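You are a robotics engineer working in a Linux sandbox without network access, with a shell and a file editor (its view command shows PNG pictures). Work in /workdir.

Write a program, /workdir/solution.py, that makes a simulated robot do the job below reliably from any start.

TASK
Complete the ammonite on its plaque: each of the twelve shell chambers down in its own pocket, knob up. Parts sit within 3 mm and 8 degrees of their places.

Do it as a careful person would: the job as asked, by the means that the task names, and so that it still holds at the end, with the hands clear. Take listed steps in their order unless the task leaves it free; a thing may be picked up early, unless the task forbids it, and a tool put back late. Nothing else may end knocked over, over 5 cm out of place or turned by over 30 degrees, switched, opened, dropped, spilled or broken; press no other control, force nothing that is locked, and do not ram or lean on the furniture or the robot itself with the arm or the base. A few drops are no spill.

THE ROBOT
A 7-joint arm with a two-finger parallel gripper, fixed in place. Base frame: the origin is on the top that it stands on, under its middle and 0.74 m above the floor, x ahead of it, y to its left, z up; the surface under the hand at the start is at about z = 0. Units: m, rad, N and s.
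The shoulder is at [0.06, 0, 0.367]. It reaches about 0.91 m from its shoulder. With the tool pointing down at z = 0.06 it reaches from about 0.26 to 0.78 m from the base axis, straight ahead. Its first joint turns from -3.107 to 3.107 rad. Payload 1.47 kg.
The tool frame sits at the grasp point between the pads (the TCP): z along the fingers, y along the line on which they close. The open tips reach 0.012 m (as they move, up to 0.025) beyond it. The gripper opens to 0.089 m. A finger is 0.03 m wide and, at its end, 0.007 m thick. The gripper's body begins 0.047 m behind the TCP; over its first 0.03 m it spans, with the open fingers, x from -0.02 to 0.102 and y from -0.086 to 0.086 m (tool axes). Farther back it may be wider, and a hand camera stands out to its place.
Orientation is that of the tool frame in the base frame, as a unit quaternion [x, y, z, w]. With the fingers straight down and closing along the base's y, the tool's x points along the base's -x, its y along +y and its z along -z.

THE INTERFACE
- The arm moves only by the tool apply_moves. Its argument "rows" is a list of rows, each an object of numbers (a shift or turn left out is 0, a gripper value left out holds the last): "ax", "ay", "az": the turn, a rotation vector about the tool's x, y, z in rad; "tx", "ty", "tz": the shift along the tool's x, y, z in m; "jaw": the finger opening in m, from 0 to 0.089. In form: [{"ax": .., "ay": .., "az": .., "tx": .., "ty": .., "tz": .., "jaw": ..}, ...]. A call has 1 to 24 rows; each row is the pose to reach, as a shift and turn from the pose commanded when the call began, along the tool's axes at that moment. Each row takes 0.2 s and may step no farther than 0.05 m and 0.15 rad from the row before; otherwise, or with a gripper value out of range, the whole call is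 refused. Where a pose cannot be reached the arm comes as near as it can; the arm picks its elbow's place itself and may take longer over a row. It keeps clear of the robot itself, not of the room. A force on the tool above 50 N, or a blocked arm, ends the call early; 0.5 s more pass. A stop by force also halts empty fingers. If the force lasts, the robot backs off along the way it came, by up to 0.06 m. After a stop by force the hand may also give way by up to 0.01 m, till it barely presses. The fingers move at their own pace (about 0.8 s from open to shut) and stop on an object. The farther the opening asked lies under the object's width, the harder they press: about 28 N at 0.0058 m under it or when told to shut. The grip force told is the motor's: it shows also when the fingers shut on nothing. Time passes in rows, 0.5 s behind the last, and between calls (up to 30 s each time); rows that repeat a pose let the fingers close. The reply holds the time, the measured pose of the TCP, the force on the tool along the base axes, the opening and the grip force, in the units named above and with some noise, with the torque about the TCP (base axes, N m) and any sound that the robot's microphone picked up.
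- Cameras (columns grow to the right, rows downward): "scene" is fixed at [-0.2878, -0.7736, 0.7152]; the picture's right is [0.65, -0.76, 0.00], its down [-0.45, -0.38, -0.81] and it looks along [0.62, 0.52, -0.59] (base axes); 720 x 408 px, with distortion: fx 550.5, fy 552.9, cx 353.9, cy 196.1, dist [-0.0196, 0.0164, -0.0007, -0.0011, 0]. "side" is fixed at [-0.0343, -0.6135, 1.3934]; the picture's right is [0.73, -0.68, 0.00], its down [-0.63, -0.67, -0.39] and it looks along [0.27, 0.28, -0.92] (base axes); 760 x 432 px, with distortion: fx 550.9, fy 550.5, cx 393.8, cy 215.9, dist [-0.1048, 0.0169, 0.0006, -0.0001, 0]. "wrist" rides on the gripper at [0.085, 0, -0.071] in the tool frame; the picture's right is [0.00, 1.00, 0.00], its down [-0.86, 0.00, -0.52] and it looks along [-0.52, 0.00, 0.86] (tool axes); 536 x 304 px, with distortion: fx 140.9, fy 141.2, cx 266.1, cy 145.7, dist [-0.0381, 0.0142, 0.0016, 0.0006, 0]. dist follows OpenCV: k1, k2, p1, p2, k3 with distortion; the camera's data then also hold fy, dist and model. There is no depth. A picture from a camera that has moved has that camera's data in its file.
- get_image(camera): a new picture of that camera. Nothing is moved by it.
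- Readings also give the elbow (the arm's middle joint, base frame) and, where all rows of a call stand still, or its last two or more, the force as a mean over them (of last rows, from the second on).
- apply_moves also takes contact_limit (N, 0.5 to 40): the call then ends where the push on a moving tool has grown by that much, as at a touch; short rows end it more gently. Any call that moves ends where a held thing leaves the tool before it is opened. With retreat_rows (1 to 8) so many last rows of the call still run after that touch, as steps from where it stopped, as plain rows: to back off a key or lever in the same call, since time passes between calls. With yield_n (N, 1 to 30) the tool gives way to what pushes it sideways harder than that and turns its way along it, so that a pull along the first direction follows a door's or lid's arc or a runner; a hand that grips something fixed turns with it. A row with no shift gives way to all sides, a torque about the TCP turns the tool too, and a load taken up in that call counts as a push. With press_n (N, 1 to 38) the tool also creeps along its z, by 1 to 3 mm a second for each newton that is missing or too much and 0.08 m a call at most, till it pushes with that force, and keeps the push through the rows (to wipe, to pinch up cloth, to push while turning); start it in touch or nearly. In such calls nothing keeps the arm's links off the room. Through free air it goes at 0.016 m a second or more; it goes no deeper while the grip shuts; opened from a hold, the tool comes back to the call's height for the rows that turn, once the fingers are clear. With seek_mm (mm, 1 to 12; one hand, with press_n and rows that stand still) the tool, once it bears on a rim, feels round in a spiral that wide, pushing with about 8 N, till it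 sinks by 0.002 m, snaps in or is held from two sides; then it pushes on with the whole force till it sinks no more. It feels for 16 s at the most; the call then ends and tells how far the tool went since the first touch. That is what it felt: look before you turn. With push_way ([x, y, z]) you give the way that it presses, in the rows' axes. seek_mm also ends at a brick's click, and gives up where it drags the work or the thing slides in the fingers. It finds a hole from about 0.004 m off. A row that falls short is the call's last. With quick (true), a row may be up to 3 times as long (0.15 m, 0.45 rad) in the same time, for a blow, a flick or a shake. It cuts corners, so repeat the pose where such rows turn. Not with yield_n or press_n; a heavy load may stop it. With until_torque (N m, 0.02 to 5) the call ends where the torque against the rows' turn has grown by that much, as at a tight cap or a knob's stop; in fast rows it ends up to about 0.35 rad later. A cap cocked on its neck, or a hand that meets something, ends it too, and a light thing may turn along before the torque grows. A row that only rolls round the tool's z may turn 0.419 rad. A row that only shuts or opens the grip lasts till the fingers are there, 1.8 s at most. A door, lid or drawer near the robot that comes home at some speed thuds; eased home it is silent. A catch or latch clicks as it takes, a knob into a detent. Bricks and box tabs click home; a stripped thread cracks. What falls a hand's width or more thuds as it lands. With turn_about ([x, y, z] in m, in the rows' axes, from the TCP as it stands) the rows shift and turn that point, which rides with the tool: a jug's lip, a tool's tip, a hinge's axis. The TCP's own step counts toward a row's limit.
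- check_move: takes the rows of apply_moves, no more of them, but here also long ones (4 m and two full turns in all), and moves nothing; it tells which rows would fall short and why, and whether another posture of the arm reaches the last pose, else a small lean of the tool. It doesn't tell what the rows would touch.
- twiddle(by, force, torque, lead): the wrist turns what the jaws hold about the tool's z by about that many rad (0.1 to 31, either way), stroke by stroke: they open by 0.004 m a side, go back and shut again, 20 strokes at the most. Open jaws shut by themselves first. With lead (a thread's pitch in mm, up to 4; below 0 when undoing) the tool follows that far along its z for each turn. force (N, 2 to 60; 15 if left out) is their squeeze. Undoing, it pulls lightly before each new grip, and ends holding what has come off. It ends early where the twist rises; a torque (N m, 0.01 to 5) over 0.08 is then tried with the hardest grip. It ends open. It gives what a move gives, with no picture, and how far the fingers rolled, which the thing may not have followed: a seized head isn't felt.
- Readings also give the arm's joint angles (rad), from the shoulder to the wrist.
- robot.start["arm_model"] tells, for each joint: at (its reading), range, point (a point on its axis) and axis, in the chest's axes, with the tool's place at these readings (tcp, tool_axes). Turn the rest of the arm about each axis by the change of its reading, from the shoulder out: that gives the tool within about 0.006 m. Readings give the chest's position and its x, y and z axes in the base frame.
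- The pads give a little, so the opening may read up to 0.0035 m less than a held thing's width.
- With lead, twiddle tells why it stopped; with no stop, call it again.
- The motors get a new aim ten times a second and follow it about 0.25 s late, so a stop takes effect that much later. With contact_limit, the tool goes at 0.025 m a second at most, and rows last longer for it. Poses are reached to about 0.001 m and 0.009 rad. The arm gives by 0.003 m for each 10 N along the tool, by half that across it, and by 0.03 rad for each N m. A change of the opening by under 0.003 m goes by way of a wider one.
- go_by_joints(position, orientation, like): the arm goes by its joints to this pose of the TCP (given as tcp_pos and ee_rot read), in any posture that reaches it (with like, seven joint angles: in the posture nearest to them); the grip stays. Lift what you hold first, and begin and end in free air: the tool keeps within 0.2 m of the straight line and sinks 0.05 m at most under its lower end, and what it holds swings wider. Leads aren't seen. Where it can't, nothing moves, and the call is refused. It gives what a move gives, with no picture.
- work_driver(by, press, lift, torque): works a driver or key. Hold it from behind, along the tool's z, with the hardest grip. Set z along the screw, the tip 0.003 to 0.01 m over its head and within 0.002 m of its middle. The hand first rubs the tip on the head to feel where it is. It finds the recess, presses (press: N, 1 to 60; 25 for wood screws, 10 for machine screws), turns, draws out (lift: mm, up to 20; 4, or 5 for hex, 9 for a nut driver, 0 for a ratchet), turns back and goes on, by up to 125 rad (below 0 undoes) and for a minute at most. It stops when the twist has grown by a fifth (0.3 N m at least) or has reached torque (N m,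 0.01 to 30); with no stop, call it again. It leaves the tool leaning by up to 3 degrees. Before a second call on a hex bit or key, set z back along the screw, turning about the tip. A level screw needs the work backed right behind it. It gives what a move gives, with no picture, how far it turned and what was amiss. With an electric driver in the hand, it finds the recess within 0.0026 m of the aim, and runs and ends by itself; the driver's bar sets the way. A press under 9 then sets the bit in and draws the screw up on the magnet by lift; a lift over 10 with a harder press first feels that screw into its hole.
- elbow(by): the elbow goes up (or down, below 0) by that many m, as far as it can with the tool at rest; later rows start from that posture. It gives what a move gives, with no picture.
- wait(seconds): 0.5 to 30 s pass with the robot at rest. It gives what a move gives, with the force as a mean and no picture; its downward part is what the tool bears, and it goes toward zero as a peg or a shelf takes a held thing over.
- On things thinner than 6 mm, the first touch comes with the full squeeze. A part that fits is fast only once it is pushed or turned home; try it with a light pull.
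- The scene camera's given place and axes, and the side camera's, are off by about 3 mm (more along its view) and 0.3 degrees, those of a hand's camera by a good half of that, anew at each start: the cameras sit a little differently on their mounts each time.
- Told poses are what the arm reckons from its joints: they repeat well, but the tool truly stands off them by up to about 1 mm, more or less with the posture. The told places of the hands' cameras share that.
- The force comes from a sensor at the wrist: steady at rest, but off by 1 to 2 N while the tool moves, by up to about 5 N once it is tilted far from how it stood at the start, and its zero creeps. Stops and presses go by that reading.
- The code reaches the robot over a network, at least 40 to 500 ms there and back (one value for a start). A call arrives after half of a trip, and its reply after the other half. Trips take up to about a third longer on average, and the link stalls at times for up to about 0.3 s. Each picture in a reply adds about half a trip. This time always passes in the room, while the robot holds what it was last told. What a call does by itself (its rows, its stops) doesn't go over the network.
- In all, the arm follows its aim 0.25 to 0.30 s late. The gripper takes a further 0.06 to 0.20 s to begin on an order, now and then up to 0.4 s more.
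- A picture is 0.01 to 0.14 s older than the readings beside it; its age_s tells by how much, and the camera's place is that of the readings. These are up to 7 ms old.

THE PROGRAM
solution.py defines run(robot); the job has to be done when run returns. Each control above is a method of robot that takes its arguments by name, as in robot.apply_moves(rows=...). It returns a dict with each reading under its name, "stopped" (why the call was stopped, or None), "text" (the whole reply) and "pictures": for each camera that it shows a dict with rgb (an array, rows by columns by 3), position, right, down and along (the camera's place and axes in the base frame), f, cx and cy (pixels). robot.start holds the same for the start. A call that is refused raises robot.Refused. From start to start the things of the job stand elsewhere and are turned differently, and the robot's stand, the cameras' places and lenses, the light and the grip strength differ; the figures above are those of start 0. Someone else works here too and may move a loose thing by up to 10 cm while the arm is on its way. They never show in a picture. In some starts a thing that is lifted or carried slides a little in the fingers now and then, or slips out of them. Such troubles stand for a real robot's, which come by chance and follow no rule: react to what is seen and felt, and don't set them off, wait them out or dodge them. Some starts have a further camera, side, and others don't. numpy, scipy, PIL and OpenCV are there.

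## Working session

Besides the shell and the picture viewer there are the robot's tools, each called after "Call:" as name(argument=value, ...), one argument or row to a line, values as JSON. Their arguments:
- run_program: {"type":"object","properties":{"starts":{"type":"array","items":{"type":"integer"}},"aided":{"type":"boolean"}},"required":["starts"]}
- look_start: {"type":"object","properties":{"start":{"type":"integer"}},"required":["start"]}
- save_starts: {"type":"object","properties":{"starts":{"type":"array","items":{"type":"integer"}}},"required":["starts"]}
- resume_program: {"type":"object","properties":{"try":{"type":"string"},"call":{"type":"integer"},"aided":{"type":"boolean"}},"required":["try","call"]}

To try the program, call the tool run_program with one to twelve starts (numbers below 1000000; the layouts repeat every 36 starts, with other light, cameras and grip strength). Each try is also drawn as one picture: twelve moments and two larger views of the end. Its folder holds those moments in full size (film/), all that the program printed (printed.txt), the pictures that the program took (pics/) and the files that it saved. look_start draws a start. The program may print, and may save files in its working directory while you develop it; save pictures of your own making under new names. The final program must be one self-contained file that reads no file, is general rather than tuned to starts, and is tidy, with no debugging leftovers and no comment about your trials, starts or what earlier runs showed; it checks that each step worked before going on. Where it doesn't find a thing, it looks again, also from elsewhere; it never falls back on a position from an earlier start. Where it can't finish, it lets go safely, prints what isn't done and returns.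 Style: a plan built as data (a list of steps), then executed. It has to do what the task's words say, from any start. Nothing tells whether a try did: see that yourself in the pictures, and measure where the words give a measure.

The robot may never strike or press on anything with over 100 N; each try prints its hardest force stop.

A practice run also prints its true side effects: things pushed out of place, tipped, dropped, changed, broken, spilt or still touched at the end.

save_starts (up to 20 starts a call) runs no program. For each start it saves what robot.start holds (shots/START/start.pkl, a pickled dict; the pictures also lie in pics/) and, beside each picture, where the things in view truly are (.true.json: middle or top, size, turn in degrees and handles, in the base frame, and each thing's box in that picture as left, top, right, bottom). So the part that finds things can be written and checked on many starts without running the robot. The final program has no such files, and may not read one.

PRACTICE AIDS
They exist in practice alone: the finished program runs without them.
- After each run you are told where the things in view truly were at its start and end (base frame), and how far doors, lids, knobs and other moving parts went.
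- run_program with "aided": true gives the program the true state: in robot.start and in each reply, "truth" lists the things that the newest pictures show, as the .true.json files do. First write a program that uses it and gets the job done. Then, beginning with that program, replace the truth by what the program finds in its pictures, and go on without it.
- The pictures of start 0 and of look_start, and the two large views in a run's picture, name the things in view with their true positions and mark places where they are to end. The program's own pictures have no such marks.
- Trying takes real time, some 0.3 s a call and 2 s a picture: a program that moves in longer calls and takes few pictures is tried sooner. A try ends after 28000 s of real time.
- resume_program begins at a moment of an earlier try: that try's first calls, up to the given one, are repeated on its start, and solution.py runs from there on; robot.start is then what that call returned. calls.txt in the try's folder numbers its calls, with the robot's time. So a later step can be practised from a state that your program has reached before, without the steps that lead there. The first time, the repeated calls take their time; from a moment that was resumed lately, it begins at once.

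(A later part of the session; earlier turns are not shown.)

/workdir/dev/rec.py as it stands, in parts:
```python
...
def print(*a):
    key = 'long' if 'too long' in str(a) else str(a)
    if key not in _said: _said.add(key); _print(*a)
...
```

Call:
run_program(
  starts=[1100,1101,1102,1104,1106,1107,1109,1110,1111,1112,1113,1114],
)

```text
start 1100: the program ran to its end; ended at 906 s after 489 calls; force stops 0; side effects: none; picture: runs/017_start1100/film.png
truly, at the start (base frame, m): shell chamber middle [0.128, -0.421, 0.024], turned -76.0 degrees; shell chamber middle [0.384, 0.016, 0.024], turned 145.0 degrees; shell chamber middle [0.258, -0.179, 0.024], turned -83.0 degrees; shell chamber middle [0.373, -0.519, 0.024], turned 52.0 degrees; shell chamber middle [0.454, -0.059, 0.024], turned -172.0 degrees; shell chamber middle [0.476, -0.272, 0.021], turned -145.0 degrees; shell chamber middle [0.465, 0.016, 0.024], turned 84.0 degrees; shell chamber middle [0.156, -0.68, 0.024], turned 93.0 degrees; shell chamber middle [0.515, -0.18, 0.015], turned 27.0 degrees; shell chamber middle [0.465, -0.37, 0.024], turned 87.0 degrees; shell chamber middle [0.283, -0.553, 0.024], turned -95.0 degrees; shell chamber middle [0.267, -0.033, 0.024], turned 60.0 degrees; ammonite plaque middle [0.285, -0.35, 0.02], turned -90.0 degrees; fossil project board middle [0.295, -0.35, 0.005], turned -90.0 degrees
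truly, at the end (base frame, m): shell chamber middle [0.294, -0.339, 0.038], turned -90.0 degrees; shell chamber middle [0.272, -0.33, 0.038], turned -91.0 degrees; shell chamber middle [0.244, -0.331, 0.038], turned -90.0 degrees; shell chamber middle [0.224, -0.345, 0.038], turned -90.0 degrees; shell chamber middle [0.216, -0.376, 0.038], turned -90.0 degrees; shell chamber middle [0.222, -0.409, 0.038], turned -90.0 degrees; shell chamber middle [0.243, -0.428, 0.038], turned -90.0 degrees; shell chamber middle [0.285, -0.433, 0.038], turned -90.0 degrees; shell chamber middle [0.322, -0.422, 0.038], turned -89.0 degrees; shell chamber middle [0.342, -0.388, 0.038], turned -90.0 degrees; shell chamber middle [0.342, -0.335, 0.038], turned -90.0 degrees; shell chamber middle [0.321, -0.297, 0.038], turned -90.0 degrees; ammonite plaque middle [0.285, -0.35, 0.02], turned -90.0 degrees; fossil project board middle [0.295, -0.35, 0.005], turned -90.0 degrees
All twelve chambers are in their pockets.

start 1101: the program ran to its end; ended at 614 s after 393 calls; force stops 0; side effects: none; picture: runs/017_start1101/film.png
truly, at the start (base frame, m): shell chamber middle [0.729, 0.265, 0.024], turned -159.0 degrees; shell chamber middle [0.086, 0.446, 0.024], turned 12.0 degrees; shell chamber middle [0.164, 0.319, 0.024], turned 151.0 degrees; shell chamber middle [0.628, 0.084, 0.015], turned 27.0 degrees; shell chamber middle [0.157, 0.481, 0.017], turned 68.0 degrees; shell chamber middle [0.755, 0.201, 0.02], turned 3.0 degrees; shell chamber middle [0.249, 0.452, 0.024], turned 100.0 degrees; shell chamber middle [0.438, 0.088, 0.015], turned 1.0 degrees; shell chamber middle [0.012, 0.377, 0.024], turned 93.0 degrees; shell chamber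 middle [0.441, 0.487, 0.019], turned 47.0 degrees; shell chamber middle [0.65, 0.185, 0.024], turned -4.0 degrees; shell chamber middle [-0.005, 0.251, 0.024], turned -29.0 degrees; ammonite plaque middle [0.35, 0.285, 0.02], turned 0.0 degrees; fossil project board middle [0.35, 0.295, 0.005], turned 0.0 degrees; orange t-shirt middle [-0.173, 0.36, 0.022], its own corners (two of the hem, then the upper outer ends) [[-0.223, 0.337, 0.003], [-0.169, 0.366, 0.002], [-0.141, 0.298, 0.001], [-0.217, 0.475, 0.002]], the middle of its top edge [-0.128, 0.395, 0.002], 22% lying open
truly, at the end (base frame, m): shell chamber middle [0.338, 0.294, 0.038], turned 0.0 degrees; shell chamber middle [0.33, 0.272, 0.038], turned -1.0 degrees; shell chamber middle [0.332, 0.243, 0.038], turned 0.0 degrees; shell chamber middle [0.345, 0.224, 0.038], turned 0.0 degrees; shell chamber middle [0.376, 0.216, 0.038], turned 1.0 degrees; shell chamber middle [0.409, 0.221, 0.038], turned 0.0 degrees; shell chamber middle [0.429, 0.243, 0.038], turned 0.0 degrees; shell chamber middle [0.433, 0.286, 0.038], turned 0.0 degrees; shell chamber middle [0.422, 0.322, 0.038], turned 0.0 degrees; shell chamber middle [0.389, 0.341, 0.038], turned 0.0 degrees; shell chamber middle [0.335, 0.342, 0.038], turned 0.0 degrees; shell chamber middle [0.297, 0.321, 0.038], turned 0.0 degrees; ammonite plaque middle [0.35, 0.285, 0.02], turned 0.0 degrees; fossil project board middle [0.35, 0.295, 0.005], turned 0.0 degrees
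All twelve chambers are in their pockets.

start 1102: the program ran to its end; ended at 686 s after 435 calls; force stops 0; side effects: none; picture: runs/017_start1102/film.png
truly, at the start (base frame, m): shell chamber middle [0.227, -0.571, 0.024], turned -95.0 degrees; shell chamber middle [0.333, 0.009, 0.024], turned 123.0 degrees; shell chamber middle [0.268, 0.141, 0.024], turned 131.0 degrees; shell chamber middle [0.116, -0.258, 0.021], turned -121.0 degrees; shell chamber middle [0.324, 0.076, 0.024], turned -89.0 degrees; shell chamber middle [0.264, -0.408, 0.024], turned -35.0 degrees; shell chamber middle [0.401, 0.133, 0.024], turned -77.0 degrees; shell chamber middle [0.141, -0.437, 0.024], turned -15.0 degrees; shell chamber middle [0.186, -0.004, 0.024], turned -175.0 degrees; shell chamber middle [0.422, -0.581, 0.024], turned -177.0 degrees; shell chamber middle [0.49, -0.331, 0.019], turned -109.0 degrees; shell chamber middle [0.504, 0.072, 0.015], turned 150.0 degrees; ammonite plaque middle [0.285, -0.2, 0.02], turned -90.0 degrees; fossil project board middle [0.295, -0.2, 0.005], turned -90.0 degrees
truly, at the end (base frame, m): shell chamber middle [0.293, -0.189, 0.038], turned -90.0 degrees; shell chamber middle [0.272, -0.18, 0.038], turned -89.0 degrees; shell chamber middle [0.244, -0.181, 0.038], turned -89.0 degrees; shell chamber middle [0.224, -0.194, 0.038], turned -90.0 degrees; shell chamber middle [0.216, -0.226, 0.038], turned -90.0 degrees; shell chamber middle [0.222, -0.259, 0.038], turned -90.0 degrees; shell chamber middle [0.244, -0.279, 0.038], turned -90.0 degrees; shell chamber middle [0.286, -0.283, 0.038], turned -90.0 degrees; shell chamber middle [0.322, -0.272, 0.038], turned -90.0 degrees; shell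 chamber middle [0.342, -0.238, 0.038], turned -89.0 degrees; shell chamber middle [0.341, -0.185, 0.038], turned -90.0 degrees; shell chamber middle [0.322, -0.147, 0.037], turned -90.0 degrees; ammonite plaque middle [0.285, -0.2, 0.02], turned -90.0 degrees; fossil project board middle [0.295, -0.2, 0.005], turned -90.0 degrees
All twelve chambers are in their pockets.

start 1104: the program ran to its end; ended at 904 s after 529 calls; force stops 0; side effects: none; picture: runs/017_start1104/film.png
truly, at the start (base frame, m): shell chamber middle [0.611, 0.342, 0.024], turned 162.0 degrees; shell chamber middle [0.119, 0.485, 0.015], turned -171.0 degrees; shell chamber middle [0.082, 0.275, 0.024], turned -129.0 degrees; shell chamber middle [0.408, 0.484, 0.015], turned -100.0 degrees; shell chamber middle [-0.097, 0.374, 0.024], turned 123.0 degrees; shell chamber middle [0.653, 0.264, 0.02], turned 79.0 degrees; shell chamber middle [0.186, 0.475, 0.02], turned -142.0 degrees; shell chamber middle [0.398, 0.11, 0.02], turned 88.0 degrees; shell chamber middle [0.01, 0.377, 0.024], turned 52.0 degrees; shell chamber middle [0.478, 0.358, 0.024], turned -107.0 degrees; shell chamber middle [0.592, 0.433, 0.024], turned 42.0 degrees; shell chamber middle [0.022, 0.49, 0.019], turned -54.0 degrees; ammonite plaque middle [0.25, 0.285, 0.02], turned 0.0 degrees; fossil project board middle [0.25, 0.295, 0.005], turned 0.0 degrees
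truly, at the end (base frame, m): shell chamber middle [0.239, 0.294, 0.038], turned 0.0 degrees; shell chamber middle [0.229, 0.272, 0.038], turned -1.0 degrees; shell chamber middle [0.231, 0.243, 0.038], turned 1.0 degrees; shell chamber middle [0.244, 0.224, 0.038], turned -1.0 degrees; shell chamber middle [0.276, 0.216, 0.038], turned 2.0 degrees; shell chamber middle [0.308, 0.222, 0.038], turned 0.0 degrees; shell chamber middle [0.329, 0.244, 0.038], turned 0.0 degrees; shell chamber middle [0.334, 0.285, 0.038], turned 0.0 degrees; shell chamber middle [0.322, 0.322, 0.038], turned 0.0 degrees; shell chamber middle [0.288, 0.342, 0.038], turned 0.0 degrees; shell chamber middle [0.235, 0.342, 0.038], turned 0.0 degrees; shell chamber middle [0.197, 0.321, 0.038], turned 0.0 degrees; ammonite plaque middle [0.25, 0.285, 0.02], turned 0.0 degrees; fossil project board middle [0.25, 0.295, 0.005], turned 0.0 degrees
Chamber 3 did not go in and was put aside for a new grip.
Chamber 6 slipped out of the fingers.
Chamber 12 slipped out of the fingers.
All twelve chambers are in their pockets.

start 1106: the program ran to its end; ended at 580 s after 400 calls; force stops 0; side effects: none; picture: runs/017_start1106/film.png
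truly, at the start (base frame, m): shell chamber middle [0.083, -0.351, 0.015], turned -132.0 degrees; shell chamber middle [0.437, 0.027, 0.024], turned -153.0 degrees; shell chamber middle [0.328, 0.023, 0.024], turned 55.0 degrees; shell chamber middle [0.132, -0.484, 0.024], turned 84.0 degrees; shell chamber middle [0.379, 0.146, 0.024], turned 126.0 degrees; shell chamber middle [0.358, -0.441, 0.024], turned 63.0 degrees; shell chamber middle [0.472, -0.047, 0.022], turned -128.0 degrees; shell chamber middle [0.311, -0.582, 0.024], turned -78.0 degrees; shell chamber middle [0.254, -0.003, 0.024], turned 112.0 degrees; shell chamber middle [0.254, -0.4, 0.024], turned -18.0 degrees; shell chamber middle [0.172, -0.602, 0.021], turned 90.0 degrees; shell chamber middle [0.285, 0.141, 0.024], turned 159.0 degrees; ammonite plaque middle [0.285, -0.2, 0.02], turned -90.0 degrees; fossil project board middle [0.295, -0.2, 0.005], turned -90.0 degrees
truly, at the end (base frame, m): shell chamber middle [0.293, -0.189, 0.038], turned -91.0 degrees; shell chamber middle [0.273, -0.179, 0.038], turned -90.0 degrees; shell chamber middle [0.244, -0.181, 0.038], turned -91.0 degrees; shell chamber middle [0.224, -0.195, 0.038], turned -90.0 degrees; shell chamber middle [0.216, -0.226, 0.038], turned -90.0 degrees; shell chamber middle [0.221, -0.259, 0.038], turned -90.0 degrees; shell chamber middle [0.243, -0.279, 0.038], turned -90.0 degrees; shell chamber middle [0.287, -0.284, 0.038], turned -90.0 degrees; shell chamber middle [0.323, -0.272, 0.038], turned -90.0 degrees; shell chamber middle [0.341, -0.239, 0.038], turned -90.0 degrees; shell chamber middle [0.342, -0.185, 0.038], turned -90.0 degrees; shell chamber middle [0.322, -0.146, 0.038], turned -90.0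 degrees; ammonite plaque middle [0.285, -0.2, 0.02], turned -90.0 degrees; fossil project board middle [0.295, -0.2, 0.005], turned -90.0 degrees
All twelve chambers are in their pockets.

start 1107: the program ran to its end; ended at 782 s after 511 calls; force stops 0; side effects: none; picture: runs/017_start1107/film.png
truly, at the start (base frame, m): shell chamber middle [0.156, -0.536, 0.024], turned 53.0 degrees; shell chamber middle [0.424, 0.2, 0.024], turned 35.0 degrees; shell chamber middle [0.455, 0.133, 0.024], turned -176.0 degrees; shell chamber middle [0.22, -0.513, 0.024], turned 163.0 degrees; shell chamber middle [0.511, 0.056, 0.015], turned 82.0 degrees; shell chamber middle [0.367, -0.425, 0.024], turned 90.0 degrees; shell chamber middle [0.478, -0.034, 0.02], turned 54.0 degrees; shell chamber middle [0.11, -0.25, 0.02], turned 98.0 degrees; shell chamber middle [0.395, 0.061, 0.024], turned 43.0 degrees; shell chamber middle [0.43, -0.553, 0.02], turned -56.0 degrees; shell chamber middle [0.107, -0.44, 0.02], turned -64.0 degrees; shell chamber middle [0.289, 0.158, 0.024], turned -65.0 degrees
truly, at the end (base frame, m): shell chamber middle [0.294, -0.138, 0.038], turned -91.0 degrees; shell chamber middle [0.273, -0.13, 0.038], turned -90.0 degrees; shell chamber middle [0.244, -0.131, 0.038], turned -89.0 degrees; shell chamber middle [0.224, -0.145, 0.038], turned -90.0 degrees; shell chamber middle [0.216, -0.176, 0.038], turned -90.0 degrees; shell chamber middle [0.222, -0.208, 0.038], turned -91.0 degrees; shell chamber middle [0.243, -0.229, 0.038], turned -90.0 degrees; shell chamber middle [0.287, -0.233, 0.038], turned -90.0 degrees; shell chamber middle [0.322, -0.221, 0.038], turned -90.0 degrees; shell chamber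 middle [0.342, -0.189, 0.038], turned -90.0 degrees; shell chamber middle [0.342, -0.135, 0.038], turned -90.0 degrees; shell chamber middle [0.322, -0.096, 0.038], turned -90.0 degrees; ammonite plaque middle [0.285, -0.15, 0.02], turned -90.0 degrees; fossil project board middle [0.295, -0.15, 0.005], turned -90.0 degrees
All twelve chambers are in their pockets.

start 1109: the program ran to its end; ended at 933 s after 548 calls; force stops 0; side effects: none; picture: runs/017_start1109/film.png
truly, at the start (base frame, m): shell chamber middle [0.22, -0.435, 0.024], turned -78.0 degrees; shell chamber middle [0.457, 0.141, 0.024], turned -110.0 degrees; shell chamber middle [0.294, -0.03, 0.024], turned 166.0 degrees; shell chamber middle [0.11, -0.301, 0.018], turned -66.0 degrees; shell chamber middle [0.38, 0.162, 0.024], turned 92.0 degrees; shell chamber middle [0.103, -0.49, 0.019], turned 175.0 degrees; shell chamber middle [0.477, -0.163, 0.021], turned -73.0 degrees; shell chamber middle [0.478, -0.568, 0.021], turned 147.0 degrees; shell chamber middle [0.186, -0.004, 0.024], turned -175.0 degrees; shell chamber middle [0.104, -0.377, 0.019], turned 118.0 degrees; shell chamber middle [0.341, -0.503, 0.024], turned -117.0 degrees; shell chamber middle [0.45, 0.028, 0.024], turned 34.0 degrees; ammonite plaque middle [0.285, -0.2, 0.02], turned -90.0 degrees; fossil project board middle [0.295, -0.2, 0.005], turned -90.0 degrees
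truly, at the end (base frame, m): shell chamber middle [0.294, -0.189, 0.038], turned -90.0 degrees; shell chamber middle [0.272, -0.179, 0.038], turned -91.0 degrees; shell chamber middle [0.244, -0.181, 0.038], turned -90.0 degrees; shell chamber middle [0.224, -0.195, 0.038], turned -90.0 degrees; shell chamber middle [0.216, -0.227, 0.038], turned -89.0 degrees; shell chamber middle [0.222, -0.259, 0.038], turned -90.0 degrees; shell chamber middle [0.243, -0.279, 0.038], turned -90.0 degrees; shell chamber middle [0.285, -0.283, 0.038], turned -90.0 degrees; shell chamber middle [0.322, -0.272, 0.038], turned -90.0 degrees; shell chamber middle [0.341, -0.239, 0.038], turned -90.0 degrees; shell chamber middle [0.342, -0.185, 0.038], turned -90.0 degrees; shell chamber middle [0.321, -0.147, 0.038], turned -90.0 degrees; ammonite plaque middle [0.285, -0.2, 0.02], turned -90.0 degrees; fossil project board middle [0.295, -0.2, 0.005], turned -90.0 degrees
Chamber 1 slipped out of the fingers.
Chamber 11 slipped out of the fingers.
All twelve chambers are in their pockets.

start 1110: the program ran to its end; ended at 760 s after 484 calls; force stops 0; side effects: none; picture: runs/017_start1110/film.png
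truly, at the start (base frame, m): shell chamber middle [0.204, -0.657, 0.017], turned 154.0 degrees; shell chamber middle [0.512, 0.04, 0.015], turned -172.0 degrees; shell chamber middle [0.252, -0.051, 0.024], turned -131.0 degrees; shell chamber middle [0.507, -0.399, 0.015], turned 100.0 degrees; shell chamber middle [0.182, 0.055, 0.024], turned 150.0 degrees; shell chamber middle [0.367, -0.581, 0.024], turned 166.0 degrees; shell chamber middle [0.402, 0.119, 0.024], turned 148.0 degrees; shell chamber middle [0.2, -0.552, 0.024], turned -14.0 degrees; shell chamber middle [0.393, -0.068, 0.024], turned -175.0 degrees; shell chamber middle [0.246, -0.464, 0.024], turned -146.0 degrees; shell chamber middle [-0.006, -0.436, 0.015], turned -23.0 degrees; shell chamber middle [0.269, 0.084, 0.024], turned 69.0 degrees; ammonite plaque middle [0.285, -0.25, 0.02], turned -90.0 degrees; fossil project board middle [0.295, -0.25, 0.005], turned -90.0 degrees; orange t-shirt middle [0.36, 0.273, 0.022], its own corners (two of the hem, then the upper outer ends) [[0.337, 0.324, 0.003], [0.366, 0.269, 0.002], [0.298, 0.241, 0.001], [0.475, 0.317, 0.002]], the middle of its top edge [0.395, 0.228, 0.002], 22% lying open
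truly, at the end (base frame, m): shell chamber middle [0.293, -0.239, 0.038], turned -90.0 degrees; shell chamber middle [0.273, -0.229, 0.038], turned -89.0 degrees; shell chamber middle [0.244, -0.231, 0.038], turned -89.0 degrees; shell chamber middle [0.224, -0.245, 0.038], turned -90.0 degrees; shell chamber middle [0.216, -0.275, 0.038], turned -90.0 degrees; shell chamber middle [0.222, -0.308, 0.038], turned -90.0 degrees; shell chamber middle [0.243, -0.329, 0.038], turned -89.0 degrees; shell chamber middle [0.286, -0.334, 0.038], turned -90.0 degrees; shell chamber middle [0.323, -0.321, 0.038], turned -90.0 degrees; shell chamber middle [0.342, -0.289, 0.038], turned -90.0 degrees; shell chamber middle [0.342, -0.235, 0.038], turned -90.0 degrees; shell chamber middle [0.322, -0.196, 0.038], turned -90.0 degrees; ammonite plaque middle [0.285, -0.25, 0.02], turned -90.0 degrees; fossil project board middle [0.295, -0.25, 0.005], turned -90.0 degrees
Chamber 2 did not go in and was put aside for a new grip.
All twelve chambers are in their pockets.

start 1111: the program ran to its end; ended at 725 s after 443 calls; force stops 0; side effects: none; picture: runs/017_start1111/film.png
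truly, at the start (base frame, m): shell chamber middle [0.483, -0.291, 0.024], turned 157.0 degrees; shell chamber middle [0.285, 0.319, 0.024], turned 85.0 degrees; shell chamber middle [0.465, 0.226, 0.015], turned 117.0 degrees; shell chamber middle [0.709, -0.064, 0.024], turned -56.0 degrees; shell chamber middle [0.235, 0.158, 0.024], turned -65.0 degrees; shell chamber middle [0.602, 0.08, 0.018], turned 149.0 degrees; shell chamber middle [0.28, 0.225, 0.024], turned 162.0 degrees; shell chamber middle [0.65, -0.244, 0.024], turned -21.0 degrees; shell chamber middle [0.17, 0.093, 0.024], turned -130.0 degrees; shell chamber middle [0.312, -0.172, 0.019], turned -163.0 degrees; shell chamber middle [0.74, -0.165, 0.024], turned -168.0 degrees; shell chamber middle [0.132, 0.259, 0.024], turned -86.0 degrees; ammonite plaque middle [0.378, 0.025, 0.02], turned -45.0 degrees; fossil project board middle [0.385, 0.032, 0.005], turned -45.0 degrees
truly, at the end (base frame, m): shell chamber middle [0.376, 0.039, 0.038], turned -44.0 degrees; shell chamber middle [0.355, 0.03, 0.038], turned -46.0 degrees; shell chamber middle [0.336, 0.009, 0.038], turned -45.0 degrees; shell chamber middle [0.331, -0.015, 0.038], turned -45.0 degrees; shell chamber middle [0.348, -0.042, 0.038], turned -45.0 degrees; shell chamber middle [0.375, -0.062, 0.038], turned -45.0 degrees; shell chamber middle [0.404, -0.061, 0.038], turned -45.0 degrees; shell chamber middle [0.439, -0.033, 0.038], turned -45.0 degrees; shell chamber middle [0.455, 0.0, 0.038], turned -44.0 degrees; shell chamber middle [0.446, 0.038, 0.038], turned -45.0 degrees; shell chamber middle [0.408, 0.076, 0.038], turned -45.0 degrees; shell chamber middle [0.366, 0.089, 0.038], turned -45.0 degrees; ammonite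 plaque middle [0.378, 0.025, 0.02], turned -45.0 degrees; fossil project board middle [0.385, 0.032, 0.005], turned -45.0 degrees
All twelve chambers are in their pockets.

start 1112: the program ran to its end; ended at 750 s after 437 calls; force stops 0; side effects: none; picture: runs/017_start1112/film.png
truly, at the start (base frame, m): shell chamber middle [0.457, -0.531, 0.024], turned -62.0 degrees; shell chamber middle [0.424, -0.149, 0.024], turned 109.0 degrees; shell chamber middle [0.46, -0.209, 0.024], turned -28.0 degrees; shell chamber middle [0.299, -0.701, 0.024], turned 142.0 degrees; shell chamber middle [0.182, -0.045, 0.024], turned 150.0 degrees; shell chamber middle [0.485, -0.286, 0.019], turned 36.0 degrees; shell chamber middle [0.49, -0.064, 0.018], turned 136.0 degrees; shell chamber middle [0.149, -0.673, 0.024], turned -67.0 degrees; shell chamber middle [0.186, -0.154, 0.024], turned -175.0 degrees; shell chamber middle [0.06, -0.434, 0.015], turned 174.0 degrees; shell chamber middle [0.402, -0.742, 0.024], turned 116.0 degrees; shell chamber middle [0.272, -0.018, 0.024], turned -154.0 degrees; ammonite plaque middle [0.285, -0.35, 0.02], turned -90.0 degrees; fossil project board middle [0.295, -0.35, 0.005], turned -90.0 degrees
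truly, at the end (base frame, m): shell chamber middle [0.294, -0.339, 0.038], turned -90.0 degrees; shell chamber middle [0.272, -0.329, 0.038], turned -89.0 degrees; shell chamber middle [0.243, -0.331, 0.038], turned -90.0 degrees; shell chamber middle [0.224, -0.345, 0.038], turned -90.0 degrees; shell chamber middle [0.216, -0.375, 0.038], turned -91.0 degrees; shell chamber middle [0.223, -0.409, 0.038], turned -90.0 degrees; shell chamber middle [0.243, -0.429, 0.038], turned -90.0 degrees; shell chamber middle [0.287, -0.434, 0.038], turned -90.0 degrees; shell chamber middle [0.323, -0.421, 0.038], turned -90.0 degrees; shell chamber middle [0.341, -0.388, 0.038], turned -90.0 degrees; shell chamber middle [0.341, -0.335, 0.038], turned -90.0 degrees; shell chamber middle [0.322, -0.296, 0.038], turned -90.0 degrees; ammonite plaque middle [0.285, -0.35, 0.02], turned -90.0 degrees; fossil project board middle [0.295, -0.35, 0.005], turned -90.0 degrees
All twelve chambers are in their pockets.

start 1113: the program ran to its end; ended at 519 s after 390 calls; force stops 0; side effects: none; picture: runs/017_start1113/film.png
truly, at the start (base frame, m): shell chamber middle [0.25, -0.54, 0.024], turned -126.0 degrees; shell chamber middle [0.379, -0.086, 0.024], turned 135.0 degrees; shell chamber middle [0.476, -0.33, 0.02], turned -27.0 degrees; shell chamber middle [0.184, -0.552, 0.024], turned -163.0 degrees; shell chamber middle [0.288, -0.166, 0.024], turned 36.0 degrees; shell chamber middle [0.048, -0.547, 0.015], turned -147.0 degrees; shell chamber middle [0.441, -0.11, 0.024], turned 73.0 degrees; shell chamber middle [0.316, -0.742, 0.024], turned 89.0 degrees; shell chamber middle [0.186, -0.154, 0.024], turned -175.0 degrees;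 shell chamber middle [0.038, -0.426, 0.015], turned 166.0 degrees; shell chamber middle [0.347, -0.526, 0.024], turned -176.0 degrees; shell chamber middle [0.298, -0.025, 0.024], turned 71.0 degrees; ammonite plaque middle [0.285, -0.35, 0.02], turned -90.0 degrees; fossil project board middle [0.295, -0.35, 0.005], turned -90.0 degrees
truly, at the end (base frame, m): shell chamber middle [0.294, -0.338, 0.038], turned -90.0 degrees; shell chamber middle [0.272, -0.33, 0.038], turned -90.0 degrees; shell chamber middle [0.244, -0.331, 0.038], turned -90.0 degrees; shell chamber middle [0.224, -0.344, 0.038], turned -90.0 degrees; shell chamber middle [0.216, -0.376, 0.038], turned -90.0 degrees; shell chamber middle [0.222, -0.409, 0.038], turned -90.0 degrees; shell chamber middle [0.243, -0.429, 0.038], turned -90.0 degrees; shell chamber middle [0.287, -0.433, 0.038], turned -90.0 degrees; shell chamber middle [0.323, -0.421, 0.038], turned -90.0 degrees; shell chamber middle [0.342, -0.388, 0.038], turned -90.0 degrees; shell chamber middle [0.342, -0.334, 0.038], turned -90.0 degrees; shell chamber middle [0.322, -0.297, 0.038], turned -90.0 degrees; ammonite plaque middle [0.285, -0.35, 0.02], turned -90.0 degrees; fossil project board middle [0.295, -0.35, 0.005], turned -90.0 degrees
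All twelve chambers are in their pockets.

start 1114: the program ran to its end; ended at 587 s after 422 calls; force stops 0; side effects: none; picture: runs/017_start1114/film.png
truly, at the start (base frame, m): shell chamber middle [0.598, -0.415, 0.024], turned 112.0 degrees; shell chamber middle [0.356, 0.284, 0.024], turned -91.0 degrees; shell chamber middle [0.638, 0.02, 0.024], turned 55.0 degrees; shell chamber middle [0.431, -0.376, 0.015], turned -72.0 degrees; shell chamber middle [0.352, 0.109, 0.024], turned -33.0 degrees; shell chamber middle [0.677, -0.365, 0.024], turned -97.0 degrees; shell chamber middle [0.287, 0.228, 0.024], turned -36.0 degrees; shell chamber middle [0.596, -0.163, 0.024], turned -64.0 degrees; shell chamber middle [0.266, 0.059, 0.024], turned -110.0 degrees; shell chamber middle [0.284, -0.317, 0.015], turned -2.0 degrees; shell chamber middle [0.684, -0.254, 0.024], turned 120.0 degrees; shell chamber middle [0.179, 0.187, 0.024], turned 69.0 degrees; ammonite plaque middle [0.449, -0.046, 0.02], turned -45.0 degrees; fossil project board middle [0.456, -0.039, 0.005], turned -45.0 degrees
truly, at the end (base frame, m): shell chamber middle [0.448, -0.032, 0.038], turned -45.0 degrees; shell chamber middle [0.426, -0.041, 0.038], turned -46.0 degrees; shell chamber middle [0.406, -0.062, 0.038], turned -45.0 degrees; shell chamber middle [0.403, -0.085, 0.038], turned -45.0 degrees; shell chamber middle [0.419, -0.112, 0.038], turned -45.0 degrees; shell chamber middle [0.445, -0.132, 0.038], turned -45.0 degrees; shell chamber middle [0.476, -0.132, 0.038], turned -45.0 degrees; shell chamber middle [0.509, -0.105, 0.038], turned -45.0 degrees; shell chamber middle [0.526, -0.07, 0.038], turned -45.0 degrees; shell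 chamber middle [0.516, -0.034, 0.038], turned -45.0 degrees; shell chamber middle [0.479, 0.005, 0.038], turned -45.0 degrees; shell chamber middle [0.437, 0.017, 0.038], turned -45.0 degrees; ammonite plaque middle [0.449, -0.046, 0.02], turned -45.0 degrees; fossil project board middle [0.456, -0.039, 0.005], turned -45.0 degrees
Chamber 12 slipped out of the fingers.
All twelve chambers are in their pockets.
```

```bash
cd /workdir; cmp solution.py dev/final_v2.py && cmp solution.py runs/017_start1114/solution.py && echo same; echo "--- leftovers:"; grep -nEi "trace|pickle|open\(|truth|imwrite|debug|todo|trial|start [0-9]|layout|sleep" solution.py; echo "--- imports:"; grep -nE "^(import|from) " solution.py; echo "--- prints:"; grep -n "print(" solution.py; echo "--- comments:"; grep -n "#" solution.py | grep -v -- "-------" | cut -c1-150; tail -32 solution.py
```

```text
same
--- leftovers:
--- imports:
7:import contextlib
8:import copy
9:import itertools
10:from collections import deque
11:from dataclasses import dataclass, replace
13:import cv2
14:import numpy as np
15:from scipy.spatial import ConvexHull
16:from scipy.spatial.transform import Rotation
--- prints:
1656:                    print(f"Chamber {grip.index + 1} did not go in and was put aside for a new grip.")
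1663:            print(f"Chamber {grip.index + 1} slipped out of the fingers.")
1736:            print(f"Could not {name}: {trouble}.")
1758:        print(f"Not done: chambers {missing} are not in their pockets.")
1760:        print("All twelve chambers are in their pockets.")
--- comments:
91:# The plaque's frame has its origin on the table under its middle, x along the board.
94:BOARD = ((0.0, 0.01), (0.39, 0.17))          # middle and half size
264:DARK = 0.002                                  # light below this level is mostly grain
292:        self.known = np.zeros(self.light.shape[:2], np.uint8)       # marks edges that are accounted for
382:    points: np.ndarray      # base frame
383:    slopes: np.ndarray      # pixels across the edge for each metre that the point moves
384:    misses: np.ndarray      # pixels from the model's edge to the one in the picture
385:    weights: np.ndarray     # 0 where no edge shows, up to 1 for a plain one
412:    # A soft shadow is a broad slope, so only what is steeper than its surroundings counts.
427:    # Blur acts on the light itself, so the edge lies where the light, not its logarithm, is steepest.
449:    counts: list            # for each view, the number of edge points in sight
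450:    score: float            # the share of those that the views bear out
451:    weakest: float          # that share for the direction of edges where it is least
538:POSTS = (((0.0, 0.0), 0.11, 0.07), ((0.06, 0.0), 0.065, 0.45), ((-0.10, 0.17), 0.045, 2.0))     # place, radius, height
568:        self.loose = {}         # chamber's index: pose
710:        self.trail = self.tool[None, :3, 3]     # the places that the latest move was to pass
938:# Orange, cream, brown and yellow, from glaring to rich, as log(red / green) and log(green / blue) against the pale.
941:CREAM = 1                                     # the paint that the table's wood is like
1141:READY, LOOSENED = 0.03, 0.018                 # openings on the way to a knob and after seating it
1143:LEANS = np.array([0, 0.27, 0.54, 0.7, 0.85, 1.08])      # how far the hand may lean to set a chamber down
1156:    turns: np.ndarray       # a stack of turns that the tool may have
1160:    bearing: np.ndarray     # points between the pads; fourteen of them make a full hold
1161:    in_the_way: np.ndarray  # points that the fingertips have to stay short of
1191:    held: np.ndarray        # the chamber's pose in the tool's frame
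1192:    direct: bool            # whether the chamber can go straight into its pocket
1220:    # The fingers go in till they have a full hold, or nearly touch the rest of the chamber or the ground.
1332:# Where the table is looked over, in the board's frame.
1335:# Sights for the hand's camera; those from the side keep the hand's shadow and the lamp's glare off the target.
1338:TOUCH = 4.0                                   # newtons at which a careful move ends
1340:# Heights over the pocket's floor on the way in, closest where the chamber meets the rim.
1342:# Shifts along the tool's x and y and turns, in steps of a pocket's play, with which a chamber is offered to its pocket.
1358:        self.surveys = deque(maxlen=24)     # (target, view) of the latest wide looks
1359:        self.closeups = deque(maxlen=16)    # and of the close looks that found nothing since the last grip
1360:        self.bare = []                      # places where a close look found nothing
1361:        self.grip = None                    # on the chamber taken last
1362:        self.checked = False                # whether the shell was looked over since
1363:        self.effort = 0                     # spent on the chamber that is being set, in attempts
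        self.room.loose.pop(self.grip.index, None)

    def attempt(self, name, step, *arguments):
        """Does one step; however that fails, says why and leaves the hand empty for the next."""
        try:
            step(self, *arguments)
        except Exception as trouble:
            print(f"Could not {name}: {trouble}.")
            if self.arm.carrying:
                self.free_hand()


PLAN = [
    ("find the plaque", Job.find_plaque),
    ("find the chambers", Job.find_chambers),
    *[(f"set chamber {index + 1}", Job.set_chamber, index) for index in range(COUNT)],
    *[("finish up", Job.finish_up), ("check the shell", Job.check_shell)] * 3,
    ("stand back", Job.stand_back),
]


def run(robot):
    job = Job(robot)
    for step in PLAN:
        job.attempt(*step)
        if job.room is None:
            break
    missing = [index + 1 for index in range(COUNT) if job.room is None or index not in job.room.seated]
    if missing:
        print(f"Not done: chambers {missing} are not in their pockets.")
    else:
        print("All twelve chambers are in their pockets.")
```

```bash
cd /workdir && cmp solution.py dev/final_v2.py && echo same && wc solution.py && python -c "import ast;ast.parse(open('solution.py').read());print('ok')"
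```

```text
same
 1760 11046 92211 solution.py
ok
```

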